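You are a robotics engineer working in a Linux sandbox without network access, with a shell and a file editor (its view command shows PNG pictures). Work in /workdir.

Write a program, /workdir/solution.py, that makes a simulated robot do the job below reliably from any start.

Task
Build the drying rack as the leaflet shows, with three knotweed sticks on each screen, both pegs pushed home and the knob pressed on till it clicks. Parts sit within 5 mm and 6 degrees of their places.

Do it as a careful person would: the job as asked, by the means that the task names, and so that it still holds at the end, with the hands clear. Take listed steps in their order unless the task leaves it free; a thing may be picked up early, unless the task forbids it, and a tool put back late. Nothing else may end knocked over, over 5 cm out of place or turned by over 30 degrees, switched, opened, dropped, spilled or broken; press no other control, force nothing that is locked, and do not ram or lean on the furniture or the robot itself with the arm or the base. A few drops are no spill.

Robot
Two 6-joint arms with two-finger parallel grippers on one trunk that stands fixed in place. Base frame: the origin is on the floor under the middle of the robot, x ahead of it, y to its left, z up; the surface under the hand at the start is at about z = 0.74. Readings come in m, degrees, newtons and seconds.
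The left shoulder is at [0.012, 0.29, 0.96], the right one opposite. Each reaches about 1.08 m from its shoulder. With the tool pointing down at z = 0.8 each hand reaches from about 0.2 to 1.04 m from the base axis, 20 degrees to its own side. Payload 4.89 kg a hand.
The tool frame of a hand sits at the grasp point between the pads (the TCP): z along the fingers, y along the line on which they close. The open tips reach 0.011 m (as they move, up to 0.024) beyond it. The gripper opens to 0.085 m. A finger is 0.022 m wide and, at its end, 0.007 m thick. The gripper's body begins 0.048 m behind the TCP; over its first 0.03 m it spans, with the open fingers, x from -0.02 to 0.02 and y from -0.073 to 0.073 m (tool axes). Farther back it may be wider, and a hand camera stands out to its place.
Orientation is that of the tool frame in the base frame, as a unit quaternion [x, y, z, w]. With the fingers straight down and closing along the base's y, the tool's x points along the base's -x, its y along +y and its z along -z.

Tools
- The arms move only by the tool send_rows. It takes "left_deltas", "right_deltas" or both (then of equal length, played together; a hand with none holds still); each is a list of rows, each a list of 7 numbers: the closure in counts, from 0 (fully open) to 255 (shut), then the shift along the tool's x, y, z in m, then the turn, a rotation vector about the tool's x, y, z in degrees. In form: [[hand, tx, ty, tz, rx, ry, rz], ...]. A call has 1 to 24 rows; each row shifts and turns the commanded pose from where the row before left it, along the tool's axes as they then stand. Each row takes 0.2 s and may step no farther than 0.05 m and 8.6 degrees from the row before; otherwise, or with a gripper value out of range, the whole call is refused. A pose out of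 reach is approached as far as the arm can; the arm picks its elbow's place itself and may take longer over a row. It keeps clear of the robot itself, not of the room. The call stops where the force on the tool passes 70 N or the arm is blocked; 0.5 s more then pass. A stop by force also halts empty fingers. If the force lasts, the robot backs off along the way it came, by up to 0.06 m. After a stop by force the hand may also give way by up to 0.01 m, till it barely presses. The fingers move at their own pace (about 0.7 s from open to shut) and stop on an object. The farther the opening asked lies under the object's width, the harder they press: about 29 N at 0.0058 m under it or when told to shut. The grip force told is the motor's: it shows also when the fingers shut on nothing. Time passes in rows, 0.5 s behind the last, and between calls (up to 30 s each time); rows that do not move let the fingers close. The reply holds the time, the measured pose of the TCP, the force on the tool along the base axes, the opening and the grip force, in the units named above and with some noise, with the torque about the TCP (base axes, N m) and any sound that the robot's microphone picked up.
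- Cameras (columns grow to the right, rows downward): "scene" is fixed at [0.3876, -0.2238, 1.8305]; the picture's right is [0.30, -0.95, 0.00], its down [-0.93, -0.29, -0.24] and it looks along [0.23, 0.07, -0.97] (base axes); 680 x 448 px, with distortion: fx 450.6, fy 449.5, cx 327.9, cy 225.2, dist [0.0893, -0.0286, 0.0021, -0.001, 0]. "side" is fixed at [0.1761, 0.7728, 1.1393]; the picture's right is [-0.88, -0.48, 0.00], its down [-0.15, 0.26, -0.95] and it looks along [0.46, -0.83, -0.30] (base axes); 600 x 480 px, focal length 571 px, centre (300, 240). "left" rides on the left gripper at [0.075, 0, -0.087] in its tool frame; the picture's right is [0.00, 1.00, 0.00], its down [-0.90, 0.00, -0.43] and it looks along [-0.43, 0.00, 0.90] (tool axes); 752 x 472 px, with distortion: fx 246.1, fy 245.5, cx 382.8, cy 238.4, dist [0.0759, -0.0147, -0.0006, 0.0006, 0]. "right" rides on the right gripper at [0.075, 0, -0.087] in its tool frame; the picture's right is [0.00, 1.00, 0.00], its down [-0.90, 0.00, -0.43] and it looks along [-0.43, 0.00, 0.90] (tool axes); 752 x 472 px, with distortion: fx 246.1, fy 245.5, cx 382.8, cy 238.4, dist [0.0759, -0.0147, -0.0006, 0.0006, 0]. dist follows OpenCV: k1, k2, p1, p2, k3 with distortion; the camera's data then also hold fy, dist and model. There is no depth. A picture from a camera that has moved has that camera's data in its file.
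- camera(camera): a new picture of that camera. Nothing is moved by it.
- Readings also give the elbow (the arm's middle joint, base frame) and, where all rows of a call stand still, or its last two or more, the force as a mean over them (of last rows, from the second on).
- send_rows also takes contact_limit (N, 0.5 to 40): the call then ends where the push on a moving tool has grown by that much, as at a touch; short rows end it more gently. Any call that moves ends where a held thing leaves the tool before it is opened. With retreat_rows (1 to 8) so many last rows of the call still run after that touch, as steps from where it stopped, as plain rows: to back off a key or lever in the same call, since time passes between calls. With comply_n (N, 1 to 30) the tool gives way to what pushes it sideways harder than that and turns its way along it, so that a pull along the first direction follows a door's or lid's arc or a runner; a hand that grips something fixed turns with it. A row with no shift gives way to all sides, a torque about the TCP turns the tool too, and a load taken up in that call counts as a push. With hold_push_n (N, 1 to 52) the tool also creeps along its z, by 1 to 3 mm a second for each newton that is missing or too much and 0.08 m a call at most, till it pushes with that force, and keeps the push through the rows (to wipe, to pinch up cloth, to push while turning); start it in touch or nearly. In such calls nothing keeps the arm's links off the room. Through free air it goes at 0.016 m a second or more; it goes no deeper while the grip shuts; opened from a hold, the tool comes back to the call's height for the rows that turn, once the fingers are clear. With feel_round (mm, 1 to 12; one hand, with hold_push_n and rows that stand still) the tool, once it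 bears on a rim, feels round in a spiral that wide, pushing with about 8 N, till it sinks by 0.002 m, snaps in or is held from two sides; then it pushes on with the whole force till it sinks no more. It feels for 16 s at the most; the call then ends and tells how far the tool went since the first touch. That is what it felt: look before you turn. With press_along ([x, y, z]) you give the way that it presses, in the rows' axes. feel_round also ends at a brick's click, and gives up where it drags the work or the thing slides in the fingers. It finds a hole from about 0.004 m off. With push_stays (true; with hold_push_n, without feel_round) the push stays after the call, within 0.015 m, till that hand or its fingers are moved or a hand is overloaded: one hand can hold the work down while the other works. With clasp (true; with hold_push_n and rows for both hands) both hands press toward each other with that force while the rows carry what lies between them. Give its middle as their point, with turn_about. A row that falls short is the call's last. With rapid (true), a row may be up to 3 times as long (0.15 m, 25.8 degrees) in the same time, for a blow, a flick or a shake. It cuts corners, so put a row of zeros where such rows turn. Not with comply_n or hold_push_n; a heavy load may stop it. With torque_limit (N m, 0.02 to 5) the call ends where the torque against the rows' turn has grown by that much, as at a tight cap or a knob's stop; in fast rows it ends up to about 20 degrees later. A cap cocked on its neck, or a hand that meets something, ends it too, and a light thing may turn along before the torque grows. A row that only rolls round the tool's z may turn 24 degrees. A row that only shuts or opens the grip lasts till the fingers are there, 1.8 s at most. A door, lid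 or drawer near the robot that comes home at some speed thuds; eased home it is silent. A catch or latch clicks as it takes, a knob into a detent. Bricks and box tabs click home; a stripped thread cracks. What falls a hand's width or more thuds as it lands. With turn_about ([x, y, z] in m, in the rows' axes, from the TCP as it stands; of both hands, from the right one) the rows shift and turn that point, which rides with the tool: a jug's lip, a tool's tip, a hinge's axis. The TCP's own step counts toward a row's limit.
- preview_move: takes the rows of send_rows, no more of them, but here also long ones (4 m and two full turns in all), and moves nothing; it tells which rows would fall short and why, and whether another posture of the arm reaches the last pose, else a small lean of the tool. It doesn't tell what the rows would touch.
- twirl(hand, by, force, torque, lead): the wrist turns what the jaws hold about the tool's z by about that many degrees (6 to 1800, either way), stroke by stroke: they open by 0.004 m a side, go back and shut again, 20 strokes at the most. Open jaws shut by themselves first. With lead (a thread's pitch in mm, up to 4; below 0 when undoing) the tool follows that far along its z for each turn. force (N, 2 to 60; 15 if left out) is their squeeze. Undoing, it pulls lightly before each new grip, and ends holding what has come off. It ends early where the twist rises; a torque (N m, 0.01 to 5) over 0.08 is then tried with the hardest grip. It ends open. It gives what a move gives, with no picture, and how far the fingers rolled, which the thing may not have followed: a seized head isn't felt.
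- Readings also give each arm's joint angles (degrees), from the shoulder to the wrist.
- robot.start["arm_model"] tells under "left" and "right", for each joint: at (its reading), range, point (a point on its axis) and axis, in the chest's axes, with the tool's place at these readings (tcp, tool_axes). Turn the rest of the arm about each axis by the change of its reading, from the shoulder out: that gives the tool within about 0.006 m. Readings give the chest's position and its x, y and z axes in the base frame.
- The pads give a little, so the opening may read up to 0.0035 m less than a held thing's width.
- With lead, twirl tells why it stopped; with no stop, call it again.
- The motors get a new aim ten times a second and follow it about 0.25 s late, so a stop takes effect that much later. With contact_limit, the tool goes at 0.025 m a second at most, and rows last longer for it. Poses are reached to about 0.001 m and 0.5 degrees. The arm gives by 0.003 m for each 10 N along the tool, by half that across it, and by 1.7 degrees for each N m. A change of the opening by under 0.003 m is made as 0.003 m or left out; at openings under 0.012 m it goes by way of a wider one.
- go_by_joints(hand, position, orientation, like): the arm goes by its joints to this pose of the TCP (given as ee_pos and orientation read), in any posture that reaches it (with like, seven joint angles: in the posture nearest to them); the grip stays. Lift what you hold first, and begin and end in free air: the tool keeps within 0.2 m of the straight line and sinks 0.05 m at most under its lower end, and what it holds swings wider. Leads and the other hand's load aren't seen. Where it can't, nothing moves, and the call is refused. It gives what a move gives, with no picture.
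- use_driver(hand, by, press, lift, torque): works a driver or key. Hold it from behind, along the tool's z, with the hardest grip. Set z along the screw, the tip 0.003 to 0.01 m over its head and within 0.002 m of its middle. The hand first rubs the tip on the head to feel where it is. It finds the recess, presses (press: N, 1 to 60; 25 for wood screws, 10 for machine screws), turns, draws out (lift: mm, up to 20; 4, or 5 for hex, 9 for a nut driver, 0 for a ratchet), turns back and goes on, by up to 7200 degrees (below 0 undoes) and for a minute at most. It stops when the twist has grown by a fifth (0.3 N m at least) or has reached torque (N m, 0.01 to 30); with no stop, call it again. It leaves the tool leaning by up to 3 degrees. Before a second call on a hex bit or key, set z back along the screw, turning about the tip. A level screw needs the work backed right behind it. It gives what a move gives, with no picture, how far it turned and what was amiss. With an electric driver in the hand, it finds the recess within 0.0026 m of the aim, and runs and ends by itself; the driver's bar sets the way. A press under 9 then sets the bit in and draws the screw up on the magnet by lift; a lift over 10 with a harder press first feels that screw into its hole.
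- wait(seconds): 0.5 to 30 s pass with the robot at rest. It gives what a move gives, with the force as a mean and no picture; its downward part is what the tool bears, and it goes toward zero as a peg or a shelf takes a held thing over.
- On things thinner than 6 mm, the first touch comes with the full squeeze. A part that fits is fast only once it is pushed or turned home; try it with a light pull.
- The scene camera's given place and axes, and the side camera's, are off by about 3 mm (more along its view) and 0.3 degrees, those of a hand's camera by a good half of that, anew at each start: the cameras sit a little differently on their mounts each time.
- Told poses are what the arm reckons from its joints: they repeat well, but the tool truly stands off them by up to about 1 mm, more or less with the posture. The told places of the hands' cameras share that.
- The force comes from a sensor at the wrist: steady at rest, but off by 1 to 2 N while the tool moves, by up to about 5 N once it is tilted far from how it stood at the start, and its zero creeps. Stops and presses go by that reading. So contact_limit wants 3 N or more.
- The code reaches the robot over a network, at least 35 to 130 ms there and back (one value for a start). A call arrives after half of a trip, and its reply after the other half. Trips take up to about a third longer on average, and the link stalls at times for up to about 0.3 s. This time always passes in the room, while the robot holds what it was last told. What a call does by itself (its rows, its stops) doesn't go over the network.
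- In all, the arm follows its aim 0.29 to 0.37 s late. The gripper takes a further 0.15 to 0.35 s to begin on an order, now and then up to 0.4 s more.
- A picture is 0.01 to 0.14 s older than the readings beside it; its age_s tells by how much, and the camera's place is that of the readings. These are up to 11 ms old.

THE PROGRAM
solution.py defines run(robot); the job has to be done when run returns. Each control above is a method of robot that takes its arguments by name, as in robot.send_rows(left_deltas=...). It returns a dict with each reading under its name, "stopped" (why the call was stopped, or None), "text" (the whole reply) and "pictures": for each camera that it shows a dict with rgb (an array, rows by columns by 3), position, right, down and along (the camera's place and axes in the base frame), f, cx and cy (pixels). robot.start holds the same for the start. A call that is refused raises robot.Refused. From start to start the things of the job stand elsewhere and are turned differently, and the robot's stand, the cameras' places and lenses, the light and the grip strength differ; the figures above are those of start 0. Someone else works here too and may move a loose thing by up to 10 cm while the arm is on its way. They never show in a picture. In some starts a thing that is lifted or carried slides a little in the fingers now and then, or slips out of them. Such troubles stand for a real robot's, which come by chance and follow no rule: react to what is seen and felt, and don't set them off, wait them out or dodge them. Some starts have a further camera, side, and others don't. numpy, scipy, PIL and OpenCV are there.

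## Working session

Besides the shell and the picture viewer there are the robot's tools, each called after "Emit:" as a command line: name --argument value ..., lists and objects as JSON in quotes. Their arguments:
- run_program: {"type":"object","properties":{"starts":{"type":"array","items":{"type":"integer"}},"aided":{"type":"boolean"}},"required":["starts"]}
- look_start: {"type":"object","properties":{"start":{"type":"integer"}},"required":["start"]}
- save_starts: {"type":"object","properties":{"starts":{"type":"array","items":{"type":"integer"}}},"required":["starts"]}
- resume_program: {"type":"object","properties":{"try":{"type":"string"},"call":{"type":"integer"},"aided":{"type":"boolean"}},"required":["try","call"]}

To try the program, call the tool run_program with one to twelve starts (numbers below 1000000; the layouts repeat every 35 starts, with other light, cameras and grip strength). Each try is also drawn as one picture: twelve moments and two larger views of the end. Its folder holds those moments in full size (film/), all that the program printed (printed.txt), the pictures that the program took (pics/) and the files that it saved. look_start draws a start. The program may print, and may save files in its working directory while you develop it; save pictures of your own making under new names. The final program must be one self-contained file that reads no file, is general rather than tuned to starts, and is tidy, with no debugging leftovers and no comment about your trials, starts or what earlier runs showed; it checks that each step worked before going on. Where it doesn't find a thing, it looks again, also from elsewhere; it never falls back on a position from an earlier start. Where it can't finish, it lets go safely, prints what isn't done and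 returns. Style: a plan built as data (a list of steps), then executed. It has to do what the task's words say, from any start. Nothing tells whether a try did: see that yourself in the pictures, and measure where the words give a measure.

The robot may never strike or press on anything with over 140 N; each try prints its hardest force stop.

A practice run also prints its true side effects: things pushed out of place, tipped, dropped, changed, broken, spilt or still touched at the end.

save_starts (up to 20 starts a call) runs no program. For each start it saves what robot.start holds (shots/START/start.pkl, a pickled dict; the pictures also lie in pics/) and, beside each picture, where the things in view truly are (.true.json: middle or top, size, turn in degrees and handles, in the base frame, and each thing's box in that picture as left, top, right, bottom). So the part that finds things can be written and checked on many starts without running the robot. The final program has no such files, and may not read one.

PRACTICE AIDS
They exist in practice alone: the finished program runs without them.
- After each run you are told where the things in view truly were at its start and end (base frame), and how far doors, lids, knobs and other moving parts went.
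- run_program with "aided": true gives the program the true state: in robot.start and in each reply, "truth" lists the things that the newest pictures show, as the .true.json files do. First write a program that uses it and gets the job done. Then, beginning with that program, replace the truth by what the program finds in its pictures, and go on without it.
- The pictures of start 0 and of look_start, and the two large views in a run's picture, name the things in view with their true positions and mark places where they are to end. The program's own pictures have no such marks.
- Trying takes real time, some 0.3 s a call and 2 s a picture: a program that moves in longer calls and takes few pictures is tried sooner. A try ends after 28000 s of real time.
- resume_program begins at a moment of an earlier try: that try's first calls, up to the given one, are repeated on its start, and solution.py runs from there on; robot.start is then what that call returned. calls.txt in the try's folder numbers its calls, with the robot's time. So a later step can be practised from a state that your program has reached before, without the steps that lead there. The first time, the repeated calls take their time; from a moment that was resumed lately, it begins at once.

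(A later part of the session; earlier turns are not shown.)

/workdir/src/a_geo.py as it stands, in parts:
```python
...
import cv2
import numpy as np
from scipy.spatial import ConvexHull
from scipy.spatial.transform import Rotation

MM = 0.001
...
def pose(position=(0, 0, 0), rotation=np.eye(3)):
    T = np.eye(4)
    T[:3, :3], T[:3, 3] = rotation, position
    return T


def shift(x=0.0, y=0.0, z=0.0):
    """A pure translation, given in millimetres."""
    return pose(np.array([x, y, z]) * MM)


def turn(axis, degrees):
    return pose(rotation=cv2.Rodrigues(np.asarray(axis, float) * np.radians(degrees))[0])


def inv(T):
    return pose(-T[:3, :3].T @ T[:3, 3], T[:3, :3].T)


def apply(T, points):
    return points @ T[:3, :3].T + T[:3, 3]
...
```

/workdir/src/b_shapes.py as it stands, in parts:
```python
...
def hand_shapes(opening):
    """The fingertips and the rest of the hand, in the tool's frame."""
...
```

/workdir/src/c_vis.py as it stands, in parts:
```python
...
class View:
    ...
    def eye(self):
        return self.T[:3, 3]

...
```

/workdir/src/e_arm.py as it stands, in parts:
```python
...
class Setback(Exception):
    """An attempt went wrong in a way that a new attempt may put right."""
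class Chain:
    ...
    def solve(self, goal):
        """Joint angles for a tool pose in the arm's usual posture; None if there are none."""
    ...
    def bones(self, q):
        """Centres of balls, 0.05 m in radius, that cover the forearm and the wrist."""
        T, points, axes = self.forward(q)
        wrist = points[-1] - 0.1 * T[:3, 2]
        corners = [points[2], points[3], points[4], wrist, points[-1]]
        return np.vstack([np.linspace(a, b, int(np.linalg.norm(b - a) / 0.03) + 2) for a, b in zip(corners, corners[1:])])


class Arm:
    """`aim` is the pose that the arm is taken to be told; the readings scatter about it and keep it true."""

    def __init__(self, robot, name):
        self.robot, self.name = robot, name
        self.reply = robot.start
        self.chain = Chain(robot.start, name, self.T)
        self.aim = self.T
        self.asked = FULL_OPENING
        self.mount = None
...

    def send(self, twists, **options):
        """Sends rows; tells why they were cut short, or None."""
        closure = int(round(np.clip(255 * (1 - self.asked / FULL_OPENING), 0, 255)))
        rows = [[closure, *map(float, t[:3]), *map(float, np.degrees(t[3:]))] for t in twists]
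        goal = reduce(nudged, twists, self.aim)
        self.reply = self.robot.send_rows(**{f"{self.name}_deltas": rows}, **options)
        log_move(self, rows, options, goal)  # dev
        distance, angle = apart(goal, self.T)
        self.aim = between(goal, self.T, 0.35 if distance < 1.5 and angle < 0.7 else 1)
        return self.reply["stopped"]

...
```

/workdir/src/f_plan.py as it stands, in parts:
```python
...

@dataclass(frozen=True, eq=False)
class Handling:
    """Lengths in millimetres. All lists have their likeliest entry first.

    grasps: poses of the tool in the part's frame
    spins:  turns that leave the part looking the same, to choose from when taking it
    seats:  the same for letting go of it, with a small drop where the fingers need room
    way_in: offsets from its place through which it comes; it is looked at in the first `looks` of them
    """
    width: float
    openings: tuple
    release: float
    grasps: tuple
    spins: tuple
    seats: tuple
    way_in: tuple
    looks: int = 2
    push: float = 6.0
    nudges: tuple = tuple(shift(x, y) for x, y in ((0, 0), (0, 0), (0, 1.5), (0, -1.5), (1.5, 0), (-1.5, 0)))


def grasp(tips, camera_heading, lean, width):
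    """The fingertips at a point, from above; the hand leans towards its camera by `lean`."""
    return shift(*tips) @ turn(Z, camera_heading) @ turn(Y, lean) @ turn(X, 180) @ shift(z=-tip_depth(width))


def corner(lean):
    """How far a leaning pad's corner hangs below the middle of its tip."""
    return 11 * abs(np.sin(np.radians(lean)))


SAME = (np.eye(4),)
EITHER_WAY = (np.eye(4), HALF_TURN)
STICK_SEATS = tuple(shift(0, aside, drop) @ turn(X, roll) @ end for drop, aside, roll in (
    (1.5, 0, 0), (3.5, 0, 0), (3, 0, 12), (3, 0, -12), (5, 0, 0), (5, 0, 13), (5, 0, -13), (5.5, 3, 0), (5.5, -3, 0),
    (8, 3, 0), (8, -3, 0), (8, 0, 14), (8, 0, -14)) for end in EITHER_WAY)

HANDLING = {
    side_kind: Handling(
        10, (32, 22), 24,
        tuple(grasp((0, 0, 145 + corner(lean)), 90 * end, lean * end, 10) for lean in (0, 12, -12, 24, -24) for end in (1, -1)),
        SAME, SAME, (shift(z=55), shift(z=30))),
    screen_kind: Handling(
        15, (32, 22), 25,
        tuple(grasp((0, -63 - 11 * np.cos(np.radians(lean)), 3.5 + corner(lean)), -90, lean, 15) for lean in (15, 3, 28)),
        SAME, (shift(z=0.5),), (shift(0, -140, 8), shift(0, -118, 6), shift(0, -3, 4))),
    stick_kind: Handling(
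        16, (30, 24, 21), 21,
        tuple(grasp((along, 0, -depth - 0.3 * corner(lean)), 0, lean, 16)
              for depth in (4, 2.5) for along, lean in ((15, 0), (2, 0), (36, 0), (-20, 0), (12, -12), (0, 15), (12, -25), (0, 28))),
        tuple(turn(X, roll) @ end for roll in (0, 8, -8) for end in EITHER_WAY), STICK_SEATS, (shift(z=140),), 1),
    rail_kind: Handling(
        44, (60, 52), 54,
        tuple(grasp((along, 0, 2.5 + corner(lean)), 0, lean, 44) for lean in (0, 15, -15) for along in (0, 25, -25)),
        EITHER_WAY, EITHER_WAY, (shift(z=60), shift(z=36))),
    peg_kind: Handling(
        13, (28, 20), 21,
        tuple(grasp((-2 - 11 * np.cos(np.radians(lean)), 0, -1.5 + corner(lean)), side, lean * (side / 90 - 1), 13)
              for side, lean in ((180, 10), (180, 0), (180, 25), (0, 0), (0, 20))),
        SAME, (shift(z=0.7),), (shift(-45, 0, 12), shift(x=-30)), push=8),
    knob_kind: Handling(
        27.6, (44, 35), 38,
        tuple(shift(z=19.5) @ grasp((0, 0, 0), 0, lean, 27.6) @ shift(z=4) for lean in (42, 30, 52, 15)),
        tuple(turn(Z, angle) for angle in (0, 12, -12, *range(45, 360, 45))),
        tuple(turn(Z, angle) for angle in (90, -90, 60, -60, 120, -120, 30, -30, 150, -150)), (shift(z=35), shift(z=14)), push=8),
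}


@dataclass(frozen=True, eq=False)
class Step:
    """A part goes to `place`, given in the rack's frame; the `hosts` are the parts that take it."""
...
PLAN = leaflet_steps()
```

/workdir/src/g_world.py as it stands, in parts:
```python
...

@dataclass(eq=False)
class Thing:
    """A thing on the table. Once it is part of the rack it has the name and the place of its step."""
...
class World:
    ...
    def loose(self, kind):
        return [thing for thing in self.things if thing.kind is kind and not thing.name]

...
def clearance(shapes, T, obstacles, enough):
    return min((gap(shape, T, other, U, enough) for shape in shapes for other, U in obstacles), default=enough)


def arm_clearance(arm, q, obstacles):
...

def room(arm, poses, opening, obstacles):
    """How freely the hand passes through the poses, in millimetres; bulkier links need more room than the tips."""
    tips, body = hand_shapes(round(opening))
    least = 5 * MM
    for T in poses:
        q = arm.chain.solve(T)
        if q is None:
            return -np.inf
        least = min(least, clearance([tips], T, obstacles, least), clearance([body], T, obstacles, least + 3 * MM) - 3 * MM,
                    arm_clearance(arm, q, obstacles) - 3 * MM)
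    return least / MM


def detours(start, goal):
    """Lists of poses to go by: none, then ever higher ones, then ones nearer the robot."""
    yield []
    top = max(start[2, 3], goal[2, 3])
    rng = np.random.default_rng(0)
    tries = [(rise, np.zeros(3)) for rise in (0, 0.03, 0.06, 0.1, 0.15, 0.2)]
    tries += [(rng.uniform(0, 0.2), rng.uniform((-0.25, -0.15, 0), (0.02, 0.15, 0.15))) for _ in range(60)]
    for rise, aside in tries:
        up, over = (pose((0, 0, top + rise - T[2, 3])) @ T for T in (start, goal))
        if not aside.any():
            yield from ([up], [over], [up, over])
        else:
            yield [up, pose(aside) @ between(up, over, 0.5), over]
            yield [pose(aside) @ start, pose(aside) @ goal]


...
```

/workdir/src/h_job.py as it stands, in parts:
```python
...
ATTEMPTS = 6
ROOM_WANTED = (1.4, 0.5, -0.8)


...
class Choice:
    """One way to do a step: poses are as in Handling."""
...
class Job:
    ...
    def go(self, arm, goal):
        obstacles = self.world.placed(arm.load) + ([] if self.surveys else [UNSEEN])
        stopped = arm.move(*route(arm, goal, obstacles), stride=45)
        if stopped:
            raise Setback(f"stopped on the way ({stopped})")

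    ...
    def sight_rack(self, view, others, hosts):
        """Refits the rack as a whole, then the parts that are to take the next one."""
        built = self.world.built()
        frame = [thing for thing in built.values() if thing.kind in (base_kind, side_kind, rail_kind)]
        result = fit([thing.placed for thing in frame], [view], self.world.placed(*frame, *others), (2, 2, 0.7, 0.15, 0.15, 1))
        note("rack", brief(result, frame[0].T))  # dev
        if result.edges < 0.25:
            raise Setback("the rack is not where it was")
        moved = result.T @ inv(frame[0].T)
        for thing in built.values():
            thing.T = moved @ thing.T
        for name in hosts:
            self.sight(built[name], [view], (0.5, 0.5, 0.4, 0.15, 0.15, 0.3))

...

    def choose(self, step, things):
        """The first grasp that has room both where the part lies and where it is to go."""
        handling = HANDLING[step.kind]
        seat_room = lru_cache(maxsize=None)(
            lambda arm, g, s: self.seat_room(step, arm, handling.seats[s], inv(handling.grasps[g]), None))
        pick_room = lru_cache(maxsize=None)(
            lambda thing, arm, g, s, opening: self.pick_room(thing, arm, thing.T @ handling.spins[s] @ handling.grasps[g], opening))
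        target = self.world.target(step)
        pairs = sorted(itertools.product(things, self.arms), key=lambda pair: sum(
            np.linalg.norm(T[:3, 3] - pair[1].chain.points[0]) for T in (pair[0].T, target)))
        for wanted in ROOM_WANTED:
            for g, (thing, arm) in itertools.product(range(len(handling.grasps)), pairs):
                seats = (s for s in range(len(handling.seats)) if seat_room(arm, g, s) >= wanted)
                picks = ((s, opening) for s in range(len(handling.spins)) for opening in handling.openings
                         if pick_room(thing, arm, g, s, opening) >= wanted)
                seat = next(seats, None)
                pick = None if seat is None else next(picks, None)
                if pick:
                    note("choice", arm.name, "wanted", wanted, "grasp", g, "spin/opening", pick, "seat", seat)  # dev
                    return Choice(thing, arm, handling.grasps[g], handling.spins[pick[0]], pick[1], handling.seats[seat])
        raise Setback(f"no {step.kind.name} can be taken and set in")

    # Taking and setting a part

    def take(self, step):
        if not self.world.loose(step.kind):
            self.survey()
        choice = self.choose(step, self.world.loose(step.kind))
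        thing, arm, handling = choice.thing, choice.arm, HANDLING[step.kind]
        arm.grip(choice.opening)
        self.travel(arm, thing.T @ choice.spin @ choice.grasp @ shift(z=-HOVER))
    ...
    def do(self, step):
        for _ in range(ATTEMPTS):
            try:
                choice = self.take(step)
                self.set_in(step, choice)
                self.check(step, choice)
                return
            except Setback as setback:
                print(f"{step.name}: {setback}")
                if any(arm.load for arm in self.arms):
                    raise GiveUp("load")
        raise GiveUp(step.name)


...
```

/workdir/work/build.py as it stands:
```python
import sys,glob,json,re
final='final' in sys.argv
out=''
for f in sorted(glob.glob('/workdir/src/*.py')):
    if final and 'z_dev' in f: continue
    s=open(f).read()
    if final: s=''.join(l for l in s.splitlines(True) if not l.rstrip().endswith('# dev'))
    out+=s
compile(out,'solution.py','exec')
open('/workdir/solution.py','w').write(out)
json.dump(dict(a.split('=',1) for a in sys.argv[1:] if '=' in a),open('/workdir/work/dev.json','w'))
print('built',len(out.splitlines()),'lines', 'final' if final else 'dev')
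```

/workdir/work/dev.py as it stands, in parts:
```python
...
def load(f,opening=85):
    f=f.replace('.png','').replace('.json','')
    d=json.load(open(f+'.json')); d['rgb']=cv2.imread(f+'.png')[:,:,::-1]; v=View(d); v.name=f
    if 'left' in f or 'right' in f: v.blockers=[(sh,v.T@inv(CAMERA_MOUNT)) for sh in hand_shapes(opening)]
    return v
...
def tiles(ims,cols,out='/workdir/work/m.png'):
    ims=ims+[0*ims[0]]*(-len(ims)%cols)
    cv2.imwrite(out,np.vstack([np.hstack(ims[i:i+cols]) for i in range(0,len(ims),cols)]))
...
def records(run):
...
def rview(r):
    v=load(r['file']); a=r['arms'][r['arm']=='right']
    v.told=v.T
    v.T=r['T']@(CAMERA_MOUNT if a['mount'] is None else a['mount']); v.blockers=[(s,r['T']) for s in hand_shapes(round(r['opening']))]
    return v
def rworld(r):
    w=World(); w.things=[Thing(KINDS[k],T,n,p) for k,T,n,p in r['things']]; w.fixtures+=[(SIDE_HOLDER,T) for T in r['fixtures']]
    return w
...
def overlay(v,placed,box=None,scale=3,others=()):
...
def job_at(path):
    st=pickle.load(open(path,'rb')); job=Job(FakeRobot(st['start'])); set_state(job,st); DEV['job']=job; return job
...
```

```bash
cd /workdir && python - <<'E'
p='/workdir/src/e_arm.py'
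s=open(p).read()
s=s.replace("corners = [points[2], points[3], points[4], wrist, points[-1]]","corners = [points[2], points[3], points[4], wrist, (wrist + points[-1]) / 2]")
open(p,'w').write(s)

p='/workdir/src/g_world.py'
s=open(p).read()
a=s.index('def room('); b=s.index('def detours')
s=s[:a]+'''def room(arm, poses, opening, obstacles):
    """How freely the hand passes through the poses, in millimetres; bulkier links need more room than the tips."""
    tips, body = hand_shapes(round(opening))
    least = (max(ROOM_WANTED) + 0.1) * MM
    for T in poses:
        q = arm.chain.solve(T)
        if q is None or least < min(ROOM_WANTED) * MM:
            return -np.inf
        least = min(least, clearance([tips], T, obstacles, least), clearance([body], T, obstacles, least + 3 * MM) - 3 * MM,
                    arm_clearance(arm, q, obstacles) - 3 * MM)
    return least / MM


'''+s[b:]
s=s.replace('@dataclass(eq=False)\nclass Thing','ROOM_WANTED = (1.4, 0.3, -1.0)\n\n\n@dataclass(eq=False)\nclass Thing')
open(p,'w').write(s)

p='/workdir/src/h_job.py'
s=open(p).read()
s=s.replace("ROOM_WANTED = (1.4, 0.5, -0.8)\n","")
a=s.index('    def choose(self'); b=s.index('    # Taking and setting')
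s=s[:a]+'''    def choose(self, step, things):
        """The handiest of the best grasps that have room both where a part lies and where it is to go."""
        handling, target = HANDLING[step.kind], self.world.target(step)
        seat_room = lru_cache(maxsize=None)(
            lambda arm, g, s: self.seat_room(step, arm, handling.seats[s], inv(handling.grasps[g][1]), None))
        pick_room = lru_cache(maxsize=None)(lambda thing, arm, g, s, opening: self.pick_room(
            thing, arm, thing.T @ handling.spins[s] @ handling.grasps[g][1], opening))

        @lru_cache(maxsize=None)
        def options(rank):
            found = []
            for g, arm in itertools.product((g for g, entry in enumerate(handling.grasps) if entry[0] == rank), self.arms):
                hold = handling.grasps[g][1]
                seats = [(s, arm.chain.solve(target @ seat @ hold)) for s, seat in enumerate(handling.seats)]
                picks = [(thing, p, arm.chain.solve(thing.T @ spin @ hold)) for thing in things for p, spin in enumerate(handling.spins)]
                found += [(arm.effort(taking, setting) + 3 * (s // 2) + p // 2, thing, arm, g, p, s)
                          for s, setting in seats if setting is not None for thing, p, taking in picks if taking is not None]
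            return sorted(found, key=lambda option: option[0])

        ranks = sorted({rank for rank, _ in handling.grasps})
        for rank, wanted in [*itertools.product(ranks, ROOM_WANTED[:-1]), *itertools.product(ranks, ROOM_WANTED[-1:])]:
            for _, thing, arm, g, p, s in options(rank):
                for opening in handling.openings if seat_room(arm, g, s) >= wanted else ():
                    if pick_room(thing, arm, g, p, opening) >= wanted:
                        note("choice", arm.name, "wanted", wanted, "grasp", g, "spin", p, "opening", opening, "seat", s)  # dev
                        return Choice(thing, arm, handling.grasps[g][1], handling.spins[p], opening, handling.seats[s])
        raise Setback(f"no {step.kind.name} can be taken and set in")

'''+s[b:]
s=s.replace('''        if result.edges < 0.25:
''','''        if result.count < 50:
            return
        if result.edges < 0.25:
''')
open(p,'w').write(s)

p='/workdir/src/e_arm.py'
s=open(p).read()
s=s.replace('''    def send(self''','''    def effort(self, *postures):
        """Roughly the seconds that it takes to go through the postures."""
        return sum(np.degrees(np.abs(b - a)) @ EFFORT for a, b in zip((self.joints, *postures), postures))

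    def send(self''')
s=s.replace('class Arm:\n','EFFORT = np.array([0.04, 0.02, 0.02, 0.01, 0.01, 0.03])\n\n\nclass Arm:\n')
open(p,'w').write(s)

p='/workdir/src/f_plan.py'
s=open(p).read()
a=s.index('HANDLING = {'); b=s.index('@dataclass(frozen=True, eq=False)\nclass Step')
s=s[:a]+'''HANDLING = {
    side_kind: Handling(
        10, (32, 22), 24,
        tuple((abs(lean), grasp((0, 0, 145 + corner(lean)), end, lean, 10)) for lean in (0, 12, -12, 24, -24) for end in (90, -90)),
        SAME, SAME, (shift(z=55), shift(z=30))),
    screen_kind: Handling(
        16, (32, 22), 25,
        tuple(enumerate(grasp((0, -63 - 11 * np.cos(np.radians(lean)), 3 + corner(lean)), end, lean, 15)
                        for end, lean in ((90, -30), (90, -18), (-90, 15), (90, -4), (-90, 3), (-90, 30)))),
        SAME, (shift(z=0.5),), (shift(0, -140, 8), shift(0, -118, 6), shift(0, -3, 4))),
    stick_kind: Handling(
        16, (30, 24, 20), 20,
        tuple(enumerate(grasp((along, 0, -depth - 0.3 * corner(lean)), 0, lean, 16)
                        for depth in (4, 2.5) for along, lean in ((15, 0), (2, 0), (36, 0), (-20, 0), (12, -12), (0, 15), (12, -25), (0, 28)))),
        tuple(turn(X, roll) @ end for roll in (0, 8, -8) for end in EITHER_WAY), STICK_SEATS, (shift(z=140),), 1),
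    rail_kind: Handling(
        44, (60, 52), 54,
        tuple(enumerate(grasp((along, 0, 2.5 + corner(lean)), 0, lean, 44) for lean in (0, 15, -15) for along in (0, 25, -25))),
        EITHER_WAY, EITHER_WAY, (shift(z=60), shift(z=36))),
    peg_kind: Handling(
        13, (28, 20), 21,
        tuple(enumerate(grasp((-2 - 11 * np.cos(np.radians(lean)), 0, -1.5 + corner(lean)), side, lean * (side / 90 - 1), 13)
                        for side, lean in ((180, 10), (180, 0), (180, 25), (0, 0), (0, 20)))),
        SAME, (shift(z=0.7),), (shift(-45, 0, 12), shift(x=-30)), push=8),
    knob_kind: Handling(
        27.6, (44, 35), 38,
        tuple(enumerate(shift(z=19.5) @ grasp((0, 0, 0), 0, lean, 27.6) @ shift(z=4) for lean in (42, 30, 52, 15))),
        tuple(turn(Z, angle) for angle in (0, 12, -12, *range(45, 360, 45))),
        tuple(turn(Z, angle) for angle in (90, -90, 60, -60, 120, -120, 30, -30, 150, -150)), (shift(z=35), shift(z=14)), push=8),
}


'''+s[b:]
s=s.replace("    grasps: poses of the tool in the part's frame","    grasps: (rank, pose of the tool in the part's frame); a lower rank is better")
open(p,'w').write(s)
E
cat > work/t2.py <<'E'
exec(open('/workdir/work/dev.py').read())
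def note(*a): print(*a)
job=job_at('runs/014_start0/state_56.pkl')
for step in PLAN[2:]:
    t=time.time(); print(step.name,end=': ')
    try: c=job.choose(step,job.world.loose(step.kind))
    except Setback as e: print(e); c=Choice(job.world.loose(step.kind)[0],*[None]*5)
    print('      ',round(time.time()-t,1),'s',(c.thing.T[:3,3]*1000).round())
    c.thing.T=job.world.target(step); c.thing.name=step.name; c.thing.place=step.place
E
python work/t2.py
```

```text
bottom screen: choice left wanted 1.4 grasp 0 spin 0 opening 32 seat 0
       0.1 s [550. 122. 749.]
front stick on the bottom screen: choice right wanted 1.4 grasp 0 spin 1 opening 30 seat 14
       0.8 s [ 591. -142.  745.]
middle stick on the bottom screen: choice right wanted 0.3 grasp 0 spin 1 opening 20 seat 4
       1.2 s [ 752. -256.  755.]
back stick on the bottom screen: choice right wanted 1.4 grasp 0 spin 1 opening 30 seat 2
       0.4 s [ 783. -256.  755.]
middle screen: choice left wanted 1.4 grasp 0 spin 0 opening 32 seat 0
       0.0 s [741. 150. 748.]
front stick on the middle screen: choice right wanted 1.4 grasp 0 spin 1 opening 30 seat 12
       0.6 s [ 690. -255.  755.]
middle stick on the middle screen: choice left wanted 1.4 grasp 0 spin 0 opening 20 seat 1
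       0.4 s [ 628. -256.  755.]
back stick on the middle screen: choice right wanted 1.4 grasp 0 spin 1 opening 30 seat 2
       1.2 s [ 905. -337.  747.]
top screen: choice right wanted 1.4 grasp 0 spin 0 opening 32 seat 0
       0.0 s [741. 303. 749.]
front stick on the top screen: choice left wanted 0.3 grasp 0 spin 0 opening 20 seat 13
       1.8 s [ 597. -256.  755.]
middle stick on the top screen: choice left wanted 0.3 grasp 0 spin 0 opening 20 seat 1
       1.9 s [ 566. -255.  756.]
back stick on the top screen: choice left wanted 1.4 grasp 0 spin 0 opening 30 seat 3
       0.2 s [ 534. -254.  757.]
rail: choice right wanted 1.4 grasp 0 spin 1 opening 60 seat 0
       0.1 s [ 618. -367.  747.]
first peg: choice left wanted 1.4 grasp 0 spin 0 opening 28 seat 0
       0.1 s [858. 264. 744.]
second peg: no peg can be taken and set in
       0.1 s [584. 312. 754.]
knob: no knob can be taken and set in
       1.0 s [833. 112. 755.]
```

```bash
cd /workdir && cat > work/lg.sh <<'E'
#!/bin/bash
# compact log: lg.sh RUN [pattern]
grep -E "${2:-STEP|choice|seated|INSEAT|check|STOP|TEXT|SETBACK|END|Error|Traceback}" /workdir/runs/$1/log.txt | cut -c1-${3:-170}
E
chmod +x work/lg.sh; sed -i 's/                print(f"{step.name}: {setback}")/                print(f"{step.name}: {setback}")\n                note("SETBACK", setback)  # dev/' src/h_job.py; python work/build.py state=/workdir/runs/014_start0/state_56.pkl "until=first peg"
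```

```text
built 1459 lines dev
```

Emit:
resume_program --try "014_start0" --call 56

```text
start 0: the program ran to its end; ended at 370 s after 139 calls; force stops 0; side effects: dr stick3 is still touched; picture: runs/015_start0/film.png
truly, at the start (base frame, m): drying rack base middle [0.741, -0.054, 0.756], turned -96.0 degrees; rack side middle [0.585, -0.444, 0.848], turned -90.0 degrees; rack side middle [0.735, -0.436, 0.848], turned 90.0 degrees; top rail middle [0.619, -0.366, 0.755], turned 179.0 degrees; peeled knotweed stick middle [0.535, -0.255, 0.757], turned -90.0 degrees; peeled knotweed stick middle [0.566, -0.255, 0.757], turned -90.0 degrees; peeled knotweed stick middle [0.597, -0.255, 0.757], turned -90.0 degrees; peeled knotweed stick middle [0.628, -0.255, 0.757], turned -90.0 degrees; peeled knotweed stick middle [0.905, -0.336, 0.748], turned -36.0 degrees; peeled knotweed stick middle [0.69, -0.255, 0.757], turned -90.0 degrees; peeled knotweed stick middle [0.592, -0.142, 0.748], turned 43.0 degrees; peeled knotweed stick middle [0.752, -0.255, 0.757], turned -90.0 degrees; peeled knotweed stick middle [0.783, -0.255, 0.757], turned -90.0 degrees; slatted screen middle [0.556, 0.111, 0.76], turned 28.0 degrees; slatted screen middle [0.73, 0.15, 0.76], turned -90.0 degrees; slatted screen middle [0.73, 0.303, 0.76], turned -90.0 degrees
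truly, at the end (base frame, m): drying rack base middle [0.741, -0.054, 0.756], turned -96.0 degrees; rack side middle [0.748, 0.008, 0.846], turned -96.0 degrees; rack side middle [0.736, -0.116, 0.846], turned 84.0 degrees; top rail middle [0.618, -0.366, 0.755], turned 179.0 degrees; peeled knotweed stick middle [0.534, -0.255, 0.757], turned -90.0 degrees; peeled knotweed stick middle [0.565, -0.255, 0.757], turned -90.0 degrees; peeled knotweed stick middle [0.596, -0.255, 0.757], turned -90.0 degrees; peeled knotweed stick middle [0.764, -0.086, 0.918], turned -96.0 degrees; peeled knotweed stick middle [0.743, -0.054, 0.842], turned -96.0 degrees; peeled knotweed stick middle [0.708, -0.051, 0.8], turned -96.0 degrees; peeled knotweed stick middle [0.709, -0.051, 0.842], turned 84.0 degrees; peeled knotweed stick middle [0.743, -0.054, 0.8], turned -96.0 degrees; peeled knotweed stick middle [0.777, -0.058, 0.8], turned -96.0 degrees; slatted screen middle [0.556, 0.111, 0.76], turned 28.0 degrees; slatted screen middle [0.73, -0.052, 0.799], turned -96.0 degrees; slatted screen middle [0.73, -0.052, 0.841], turned -96.0 degrees
 _run(robot)
    ~~~~^^^^^^^
  File "solution.py", line 1336, in run
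    job.do(step)
    ~~~~~~^^^^^^
  File "solution.py", line 1312, in do
    self.set_in(step, choice)
    ~~~~~~~~~~~^^^^^^^^^^^^^^
  File "solution.py", line 1284, in set_in
    raise GiveUp("blocked")
<run_path>.GiveUp: blocked
```

```bash
cd /workdir && work/lg.sh 015_start0
```

```text
[56] STEP bottom screen cpu 0 real 104
[56] choice right wanted 1.4 grasp 0 spin 0 opening 32 seat 0
[70] seated [ 0.1  0.1 -0.8 -1.6 -0.   2.2]
[71] INSEAT bottom screen [-0.5 -0.7  0.7 -0.7  0.9  0.6]
[74] check True 1.4 0.4
[74] STEP front stick on the bottom screen cpu 3 real 152
[74] choice right wanted 1.4 grasp 0 spin 1 opening 30 seat 14
[85] seated [-0.2  0.2 -0.2  3.7  0.2 -0.4]
[86] INSEAT front stick on the bottom screen [-0.2  3.1  5.5  5.8  2.   1.7]
[89] check True 1.3 0.5
[89] STEP middle stick on the bottom screen cpu 4 real 198
[89] choice right wanted 0.3 grasp 0 spin 1 opening 20 seat 4
[99] seated [ 0.3 -0.5  0.5 -0.2  1.   3.2]
[100] INSEAT middle stick on the bottom screen [  0.3   0.4   2.7 208.1  -0.5   0.3]
[103] check True 1.9 0.3
[103] STEP back stick on the bottom screen cpu 10 real 246
[103] choice right wanted 1.4 grasp 0 spin 1 opening 30 seat 2
[114] seated [-0.1  0.3  0.4 -4.2  5.5  1.5]
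[115] INSEAT back stick on the bottom screen [-0.3 -0.3  2.8 -6.  -3.5 -0.9]
[118] check True 2.2 0.1
[118] STEP middle screen cpu 11 real 290
[118] choice right wanted 1.4 grasp 0 spin 0 opening 32 seat 0
[133] seated [-0.5 -0.3 -1.4  0.7  3.3 -3.7]
[134] INSEAT middle screen [-0.1 -0.3  0.9  7.9 -2.7  1.5]
[137] check True 1.5 0.7
[137] STEP front stick on the middle screen cpu 13 real 339
[137] choice right wanted 1.4 grasp 0 spin 1 opening 30 seat 12
[149] seated [-0.1  0.   0.1 -1.7 -1.8 -0.8]
[150] INSEAT front stick on the middle screen [  -0.5    0.     4.5 -229.2    2.9   -1. ]
[153] check True 0.3 0.2
[153] STEP middle stick on the middle screen cpu 15 real 378
[153] choice right wanted 1.4 grasp 0 spin 1 opening 30 seat 0
[166] seated [ 0.3  1.2 -0.9  1.4  0.6  2.1]
[167] INSEAT middle stick on the middle screen [-1.9  0.   2.4  2.8  1.6 -7.7]
[170] check False 0.0 0.0
[170] STEP back stick on the middle screen cpu 18 real 433
[170] choice left wanted 1.4 grasp 0 spin 0 opening 20 seat 19
[185]   mv l 6 {'contact_limit': 6.0} t 354.7 [765.6, -74.2, 940.4] err [6.7, -7.7, 56.5] 0.46 F [-0.1, -0.1, 0.2] w 15.1 M [0.01, 0.0, 0.02] STOP stopped in row 5 (left 
[185] seated [ -3.6   7.6 -70.9  -5.3  -3.5   5. ]
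[187]   mv l 6 {'contact_limit': 6.0} t 357.7 [766.0, -73.9, 937.3] err [7.1, -7.4, 53.4] 0.4 F [-0.4, 0.2, -0.3] w 15.1 M [-0.02, -0.04, 0.01] STOP stopped in row 5 (lef
[187] seated [ -3.3   7.5 -68.2   4.9   0.3  -4.9]
[189]   mv l 6 {'contact_limit': 6.0} t 360.8 [766.3, -73.5, 936.0] err [6.8, -7.0, 52.2] 0.42 F [-0.2, 0.5, 0.4] w 15.1 M [-0.1, 0.02, 0.01] STOP stopped in row 5 (left 
[189] seated [ -3.    7.5 -67.1  -2.    4.9   5.1]
[191]   mv l 6 {'contact_limit': 6.0} t 363.9 [765.3, -73.4, 935.4] err [7.0, -7.0, 51.5] 0.24 F [-0.1, 0.1, 0.2] w 15.1 M [0.0, 0.0, 0.02] STOP stopped in row 5 (left ha
[191] seated [ -2.9   7.  -66.5   0.4  -3.7  -2.1]
[193]   mv l 6 {'contact_limit': 6.0} t 367.0 [765.2, -74.6, 935.1] err [6.4, -7.5, 51.3] 0.36 F [-0.3, 0.5, 0.7] w 15.1 M [-0.08, -0.01, 0.02] STOP stopped in row 5 (lef
[193] seated [ -3.8   7.1 -66.2   3.6   4.6  -2. ]
[195]   mv l 6 {'contact_limit': 6.0} t 370.3 [764.8, -72.2, 934.0] err [5.9, -6.3, 50.1] 0.6 F [0.2, 0.2, 0.3] w 15.1 M [0.0, 0.02, 0.01] STOP stopped in row 5 (left han
[195] seated [ -2.    6.6 -65.1  -8.2  -6.1   2.2]
[195] Traceback (most recent call last):
    self.set_in(step, choice)
[195] END cpu 22 real 516
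```

```bash
cd /workdir && awk -F'[][]' '$2>=153 && $2<=185' runs/015_start0/log.txt | grep -v "pic " | cut -c1-200 | sed 's/ M \[.*\]//'; cat > work/t3.py <<'E'
exec(open('/workdir/work/dev.py').read())
A=records(sys.argv[1])
ims=[]
for c in sys.argv[2:]:
    r=A[int(c)]; v=rview(r); w=rworld(r)
    im=overlay(v,[t.placed for t in w.things if t.name],(176,0,576,400),1.25); cv2.putText(im,c,(3,20),0,0.7,(0,0,255),2); ims.append(im)
tiles(ims,3)
E
python work/t3.py 015_start0 158 164 170 177 183 149 2>&1 | tail -1
```

```text
[153] rack e0.58 c0.00 n268 at [734.9, -119.7, 771.5] h84.4 d[-0.2, -0.1, 0.1] r[-0.0, 0.0, 0.0]
[153] sight stick e0.57 c0.95 n9 at [708.5, -50.7, 841.4] h-95.7 d[0.3, -0.1, -0.1] r[-0.1, 0.0, -0.2]
[153] check True 0.3 0.2
[153] STEP middle stick on the middle screen cpu 15 real 378
[153] choice right wanted 1.4 grasp 0 spin 1 opening 30 seat 0
[154]   mv r 1  t 281.5 [720.7, -67.1, 910.7] err [-0.3, -0.3, -0.0] 0.0 F [0.1, 0.4, 0.2] w 30.0 
[155]   mv r 24  t 287.6 [793.9, -321.4, 921.0] err [-1.6, -0.0, 1.0] 0.42 F [-0.7, 0.4, -0.2] w 30.0 
[156]   mv r 5  t 289.4 [919.2, -346.7, 818.8] err [0.7, -0.0, 1.7] 0.34 F [-0.4, 0.1, 1.1] w 30.0 
[157] sight stick e0.62 c0.91 n100 at [905.3, -336.2, 748.8] h144.7 d[0.3, 1.2, 1.9] r[-1.4, -2.1, 0.5]
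[158]   mv r 1  t 290.4 [917.1, -344.0, 790.5] err [0.3, 0.1, -1.2] 0.22 F [-0.4, 0.0, 0.6] w 30.0 
[159]   mv r 1 {'contact_limit': 6} t 292.1 [917.6, -344.9, 769.3] err [0.4, -0.4, -0.4] 0.16 F [-0.2, 0.0, 0.5] w 30.0 
[160]   mv r 1  t 294.2 [917.6, -344.8, 769.3] err [0.3, -0.2, -0.2] 0.1 F [0.0, 0.2, 0.8] w 15.1 
[161]   mv r 2  t 295.4 [917.5, -344.8, 818.9] err [-0.1, -0.0, -0.4] 0.0 F [-0.1, 0.1, -0.1] w 15.1 
[162]   mv r 24  t 303.4 [727.3, -140.9, 1072.2] err [-0.1, 1.8, -0.5] 0.27 F [-0.5, 0.7, 0.6] w 15.1 
[163]   mv r 5  t 305.1 [739.9, -68.8, 961.1] err [0.4, -0.5, -0.2] 0.32 F [-0.2, -0.5, 0.2] w 15.1 
[164] load ['e0.51 c0.57 n70 at [741.6, -53.6, 940.2] h-95.4 d[0.1, 0.2, -0.5] r[1.2, -0.1, 0.2]', 'e0.50 c0.58 n70 at [741.7, -52.8, 937.9] h-95.4 d[0.2, 1.1, -2.8] r[3.6, -0.4, 0.2]']
[164] rack e0.53 c0.00 n232 at [735.2, -119.9, 772.2] h84.3 d[0.2, -0.1, 0.6] r[-0.1, -0.1, -0.2]
[164] sight middle screen e0.45 c0.36 n191 at [741.1, -54.2, 830.8] h-95.5 d[-1.1, 0.3, 0.6] r[0.0, -0.0, 0.0]
[165]   mv r 1  t 306.4 [739.9, -68.7, 962.2] err [0.0, -0.1, 0.1] 0.43 F [0.4, 1.0, 0.5] w 15.1 
[166]   mv r 7 {'contact_limit': 6.0} t 311.5 [739.2, -69.1, 865.7] err [-0.4, -0.7, -0.4] 0.15 F [0.1, 0.5, 0.4] w 15.1 
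[166] seated [ 0.3  1.2 -0.9  1.4  0.6  2.1]
[167] load ['e0.00 c0.00 n0 at [741.0, -54.5, 844.4] h-95.8 d[0.0, 0.0, 0.0] r[0.0, 0.0, 0.0]', 'e0.00 c0.00 n0 at [741.0, -54.5, 844.4] h-95.8 d[0.0, 0.0, 0.0] r[0.0, 0.0, 0.0]']
[167] rack e0.45 c0.00 n161 at [734.3, -120.5, 773.0] h84.7 d[-0.9, -0.6, 0.8] r[-0.1, 0.1, 0.3]
[167] sight middle screen e0.00 c0.11 n0 at [740.8, -56.5, 830.1] h-94.8 d[0.0, 0.0, 0.0] r[-0.0, -0.0, 0.0]
[167] INSEAT middle stick on the middle screen [-1.9  0.   2.4  2.8  1.6 -7.7]
[168]   mv r 1  t 313.6 [739.1, -69.1, 865.7] err [-0.3, -0.4, -0.2] 0.1 F [-0.1, 0.6, 0.5] w 19.9 
[169]   mv r 2  t 314.8 [738.6, -67.7, 910.9] err [-0.1, 0.2, 0.2] 0.11 F [-0.5, 0.5, 0.3] w 19.9 
[170] rack e0.37 c0.00 n176 at [734.3, -120.7, 772.5] h84.6 d[0.0, -0.2, -0.5] r[-0.3, 0.0, -0.5]
[170] sight stick e0.00 c0.76 n0 at [741.0, -61.1, 838.8] h-94.3 d[0.0, 0.0, 0.0] r[-0.0, -0.0, 0.0]
[170] check False 0.0 0.0
[170] STEP back stick on the middle screen cpu 18 real 433
[170] choice left wanted 1.4 grasp 0 spin 0 opening 20 seat 19
[171]   mv l 1  t 317.8 [360.3, 620.0, 1100.1] err [0.3, 0.0, 0.7] 0.0 F [-0.2, 0.1, 0.1] w 20.4 
[172]   mv r 24  t 323.4 [662.9, -500.5, 1142.0] err [1.9, -0.5, -0.7] 0.38 F [-0.3, 0.2, 0.5] w 19.9 
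[173]   mv r 10  t 326.2 [359.7, -700.3, 1101.5] err [-0.3, -0.3, 1.5] 0.23 F [-0.4, 0.5, -0.1] w 19.9 
[174]   mv l 24  t 332.1 [543.5, 528.7, 1061.9] err [0.2, -0.9, 0.2] 0.25 F [0.3, 0.1, 0.1] w 20.4 
[175]   mv l 24  t 337.6 [415.5, -150.1, 864.6] err [-0.9, 0.1, 1.4] 0.27 F [0.3, 0.2, 0.7] w 20.4 
[176]   mv l 10  t 340.4 [629.2, -242.4, 825.2] err [-0.9, 0.2, -0.9] 0.39 F [-0.2, 0.2, -0.1] w 20.4 
[177] sight stick e0.71 c0.92 n100 at [627.4, -255.5, 756.1] h89.8 d[-0.7, 0.3, 0.7] r[-0.1, 0.0, -0.2]
[178]   mv l 1  t 341.5 [628.0, -242.0, 798.6] err [-0.6, -0.5, -0.3] 0.36 F [0.0, 0.3, 0.0] w 20.4 
[179]   mv l 1 {'contact_limit': 6} t 343.1 [627.9, -241.2, 776.6] err [-0.1, -0.2, -0.3] 0.38 F [-0.2, 0.2, 0.6] w 20.4 
[180]   mv l 1  t 344.5 [627.8, -241.2, 776.6] err [-0.2, -0.1, -0.2] 0.45 F [-0.4, 0.2, 0.7] w 15.1 
[181]   mv l 2  t 345.6 [627.7, -240.9, 826.5] err [-0.1, 0.3, -0.1] 0.0 F [-0.2, 0.2, -0.4] w 15.1 
[182]   mv l 16  t 351.3 [772.3, -52.2, 961.3] err [-0.5, -0.5, 0.4] 0.29 F [0.3, 0.2, 0.2] w 15.1 
[183] load ['e0.57 c0.84 n70 at [771.0, -67.1, 940.3] h84.1 d[0.1, 0.1, -0.6] r[-1.0, 0.1, -0.1]', 'e0.58 c0.85 n70 at [770.8, -68.2, 938.5] h84.1 d[-0.1, -0.9, -2.4] r[-2.4, 0.3, -0.0]']
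[183] rack e0.26 c0.00 n75 at [737.2, -126.2, 773.1] h85.9 d[2.9, -5.5, 0.6] r[-0.0, 0.1, 0.2]
[183] sight middle screen e0.16 c0.18 n26 at [742.3, -78.3, 822.2] h-91.6 d[-0.0, 0.0, -0.0] r[-0.0, -0.0, -0.0]
[184]   mv l 1  t 352.6 [767.3, -75.2, 947.6] err [0.3, -0.0, 0.1] 0.19 F [0.1, 0.5, 0.0] w 15.1 
[185]   mv l 6 {'contact_limit': 6.0} t 354.7 [765.6, -74.2, 940.4] err [6.7, -7.7, 56.5] 0.46 F [-0.1, -0.1, 0.2] w 15.1 STOP stopped in row 5 (left hand): the force on the tool c
[185] seated [ -3.6   7.6 -70.9  -5.3  -3.5   5. ]
KeyError: 158
```

```bash
cd /workdir && python - <<'E'
p='/workdir/src/a_geo.py'
s=open(p).read()
s=s.replace('''def inv(T):
    return pose(-T[:3, :3].T @ T[:3, 3], T[:3, :3].T)


''','').replace("import numpy as np\n","import numpy as np\nfrom numpy.linalg import inv\n")
open(p,'w').write(s)
import pickle,numpy as np
for c in (56,118,153,170):
    st=pickle.load(open(f'/workdir/runs/015_start0/state_{c}.pkl','rb'))
    print(c,max(np.abs(T[:3,:3]@T[:3,:3].T-np.eye(3)).max() for k,T,n,p in st['things']))
E
python work/t3.py 015_start0 83 89 103 147 153 164 2>&1 | tail -1; grep "pic " runs/015_start0/log.txt | cut -d' ' -f1 | tr '\n' ' '
```

```text
56 5.750955267558311e-12
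118 9.165918004150342e-06
153 0.019849980433424452
170 0.4166130414697191
[60] [66] [68] [71] [74] [77] [83] [86] [89] [91] [97] [100] [103] [106] [112] [115] [118] [122] [129] [131] [134] [137] [141] [147] [150] [153] [157] [164] [167] [170] [177] [183] 
```

View /workdir/work/m.png

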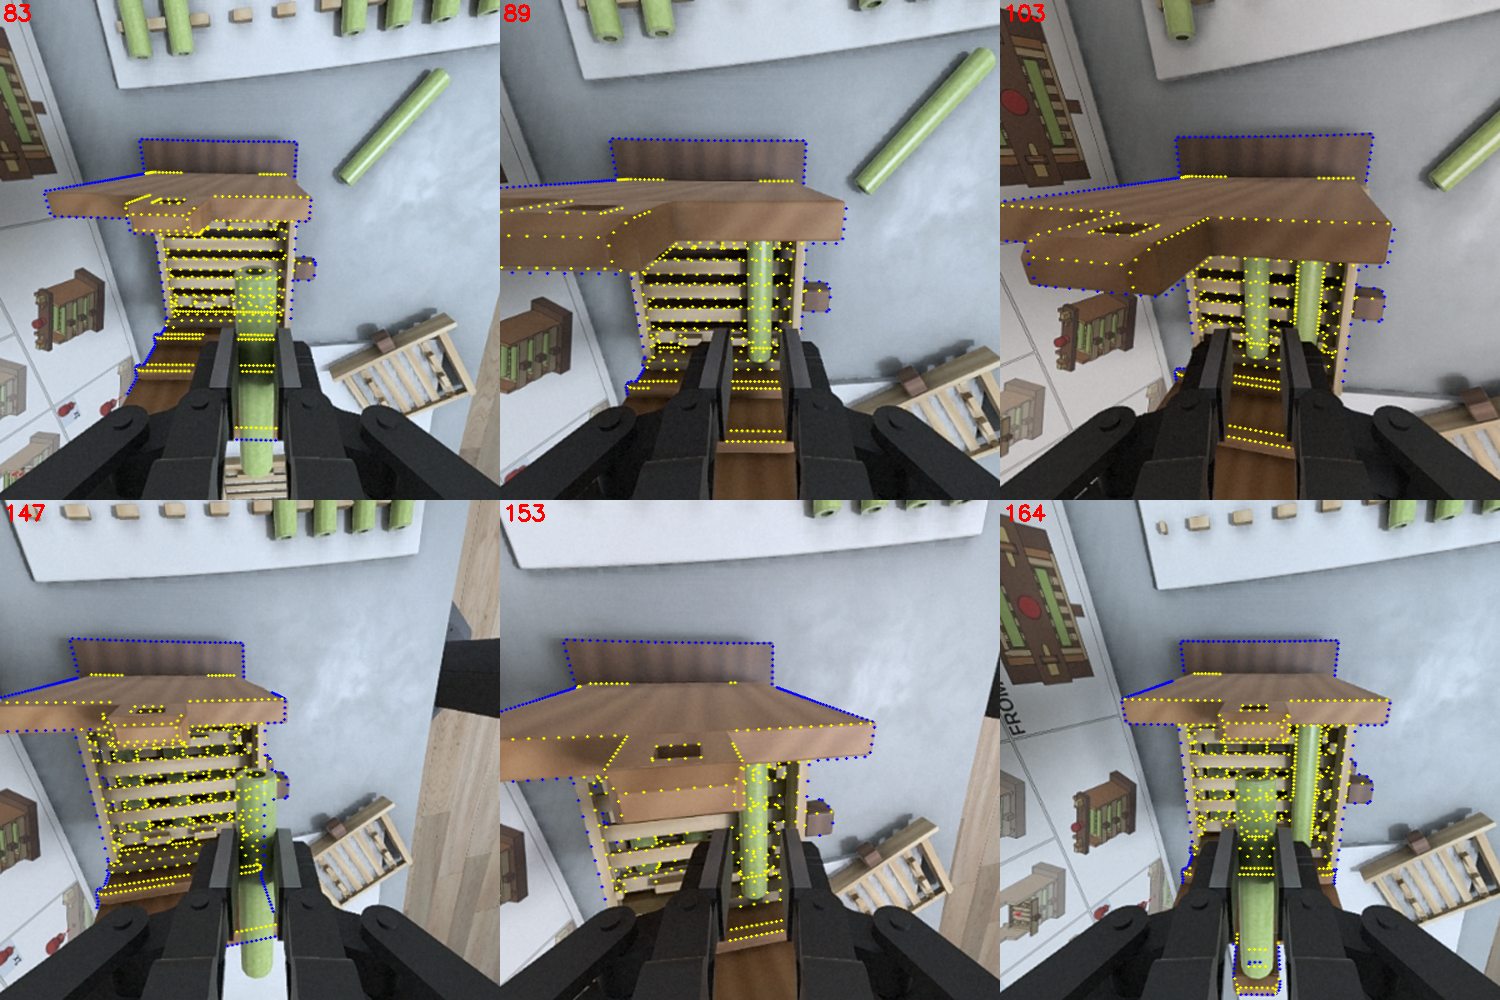

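```bash
cd /workdir
python work/build.py state=/workdir/runs/015_start0/state_118.pkl "until=first peg"
```

```text
built 1456 lines dev
```

Emit:
resume_program --try "015_start0" --call 118

```text
start 0: the program ran to its end; ended at 503 s after 151 calls; force stops 0; side effects: none; picture: runs/016_start0/film.png
truly, at the start (base frame, m): drying rack base middle [0.741, -0.054, 0.756], turned -96.0 degrees; rack side middle [0.585, -0.444, 0.848], turned -90.0 degrees; rack side middle [0.735, -0.436, 0.848], turned 90.0 degrees; top rail middle [0.619, -0.366, 0.755], turned 179.0 degrees; peeled knotweed stick middle [0.535, -0.255, 0.757], turned -90.0 degrees; peeled knotweed stick middle [0.566, -0.255, 0.757], turned -90.0 degrees; peeled knotweed stick middle [0.597, -0.255, 0.757], turned -90.0 degrees; peeled knotweed stick middle [0.628, -0.255, 0.757], turned -90.0 degrees; peeled knotweed stick middle [0.905, -0.336, 0.748], turned -36.0 degrees; peeled knotweed stick middle [0.69, -0.255, 0.757], turned -90.0 degrees; peeled knotweed stick middle [0.592, -0.142, 0.748], turned 43.0 degrees; peeled knotweed stick middle [0.752, -0.255, 0.757], turned -90.0 degrees; peeled knotweed stick middle [0.783, -0.255, 0.757], turned -90.0 degrees; slatted screen middle [0.556, 0.111, 0.76], turned 28.0 degrees; slatted screen middle [0.73, 0.15, 0.76], turned -90.0 degrees; slatted screen middle [0.73, 0.303, 0.76], turned -90.0 degrees
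truly, at the end (base frame, m): drying rack base middle [0.741, -0.054, 0.756], turned -96.0 degrees; rack side middle [0.748, 0.008, 0.846], turned -95.0 degrees; rack side middle [0.736, -0.116, 0.846], turned 84.0 degrees; top rail middle [0.742, -0.053, 0.92], turned -95.0 degrees; peeled knotweed stick middle [0.776, -0.056, 0.884], turned -95.0 degrees; peeled knotweed stick middle [0.742, -0.053, 0.884], turned -96.0 degrees; peeled knotweed stick middle [0.708, -0.05, 0.884], turned -96.0 degrees; peeled knotweed stick middle [0.776, -0.057, 0.842], turned -95.0 degrees; peeled knotweed stick middle [0.741, -0.053, 0.842], turned -96.0 degrees; peeled knotweed stick middle [0.708, -0.05, 0.8], turned -96.0 degrees; peeled knotweed stick middle [0.707, -0.052, 0.842], turned 85.0 degrees; peeled knotweed stick middle [0.742, -0.053, 0.8], turned -96.0 degrees; slatted screen middle [0.73, -0.053, 0.883], turned -95.0 degrees; slatted screen middle [0.73, -0.052, 0.799], turned -96.0 degrees; slatted screen middle [0.73, -0.052, 0.841], turned -95.0 degrees; bamboo peg middle [0.582, 0.317, 0.758], turned 118.0 degrees
```

```bash
cd /workdir && work/lg.sh 016_start0
```

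```text
[118] STEP middle screen cpu 0 real 161
[118] choice right wanted 1.4 grasp 0 spin 0 opening 32 seat 0
[133] seated [-0.8  0.1 -1.8 -3.3  5.1 -0.3]
[134] INSEAT middle screen [ 0.1 -0.3  1.2  4.7 -5.1  1.4]
[137] check True 1.0 0.5
[137] STEP front stick on the middle screen cpu 2 real 214
[137] choice right wanted 1.4 grasp 0 spin 1 opening 30 seat 12
[149] seated [ 0.4  0.3 -0.4 -1.4 -5.6  1.4]
[150] INSEAT front stick on the middle screen [   0.4    0.1    5.  -228.1    3.5   -4.4]
[153] check True 2.3 0.3
[153] STEP middle stick on the middle screen cpu 4 real 260
[153] choice right wanted 1.4 grasp 0 spin 1 opening 30 seat 0
[165] seated [-0.2  0.5  0.1 -1.2 -3.2  4.1]
[166] INSEAT middle stick on the middle screen [ 0.2 -0.4  0.9 -0.6  1.4 -4.7]
[169] check True 0.6 0.1
[169] STEP back stick on the middle screen cpu 7 real 311
[169] choice left wanted 1.4 grasp 0 spin 0 opening 20 seat 3
[184] seated [-0.1 -0.   0.2 -1.1 -1.4 -1.7]
[185] INSEAT back stick on the middle screen [    0.4     0.4     2.8     4.2     2.9 -3137.4]
[188] check True 1.4 0.2
[188] STEP top screen cpu 9 real 375
[188] choice left wanted 1.4 grasp 0 spin 0 opening 32 seat 0
[202] seated [-0.7  0.5 -1.2  0.3  2.6  2.1]
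[203] INSEAT top screen [ 0.3 -0.5  1.1  6.5  1.3 -0.5]
[206] check True 1.2 0.3
[206] STEP front stick on the top screen cpu 11 real 427
[206] choice left wanted 0.3 grasp 0 spin 0 opening 20 seat 13
[217] seated [-0.1 -0.3 -0.3 -0.5 -0.1  2.9]
[218] INSEAT front stick on the top screen [   0.7   -0.3    5.3    8.7  350.  3116.6]
[221] check True 0.6 0.8
[221] STEP middle stick on the top screen cpu 14 real 469
[221] choice left wanted 0.3 grasp 0 spin 0 opening 20 seat 1
[231] seated [ 0.5 -0.2 -0.4  0.7  1.1  1.6]
[232] INSEAT middle stick on the top screen [  -0.2   -0.2    1.8   -2.7    3.6 3137. ]
[235] check True 2.4 0.5
[235] STEP back stick on the top screen cpu 19 real 517
[235] choice left wanted 1.4 grasp 0 spin 0 opening 30 seat 3
[246] seated [ 0.2  0.1 -0.   0.   2.4  1.2]
[247] INSEAT back stick on the top screen [    0.7    -0.      3.6   -15.2    -2.2 -3141.5]
[250] check True 1.8 0.9
[250] STEP rail cpu 21 real 561
[250] choice right wanted 1.4 grasp 0 spin 1 opening 60 seat 0
[265] seated [-0.1 -0.3 -1.   0.2  2.3 -2.7]
[266] INSEAT rail [ 0.  -0.2  0.7 -0.5  2.4  8.3]
[269] check True 0.7 0.4
[269] STEP first peg cpu 22 real 617
[269] END cpu 22 real 617
```

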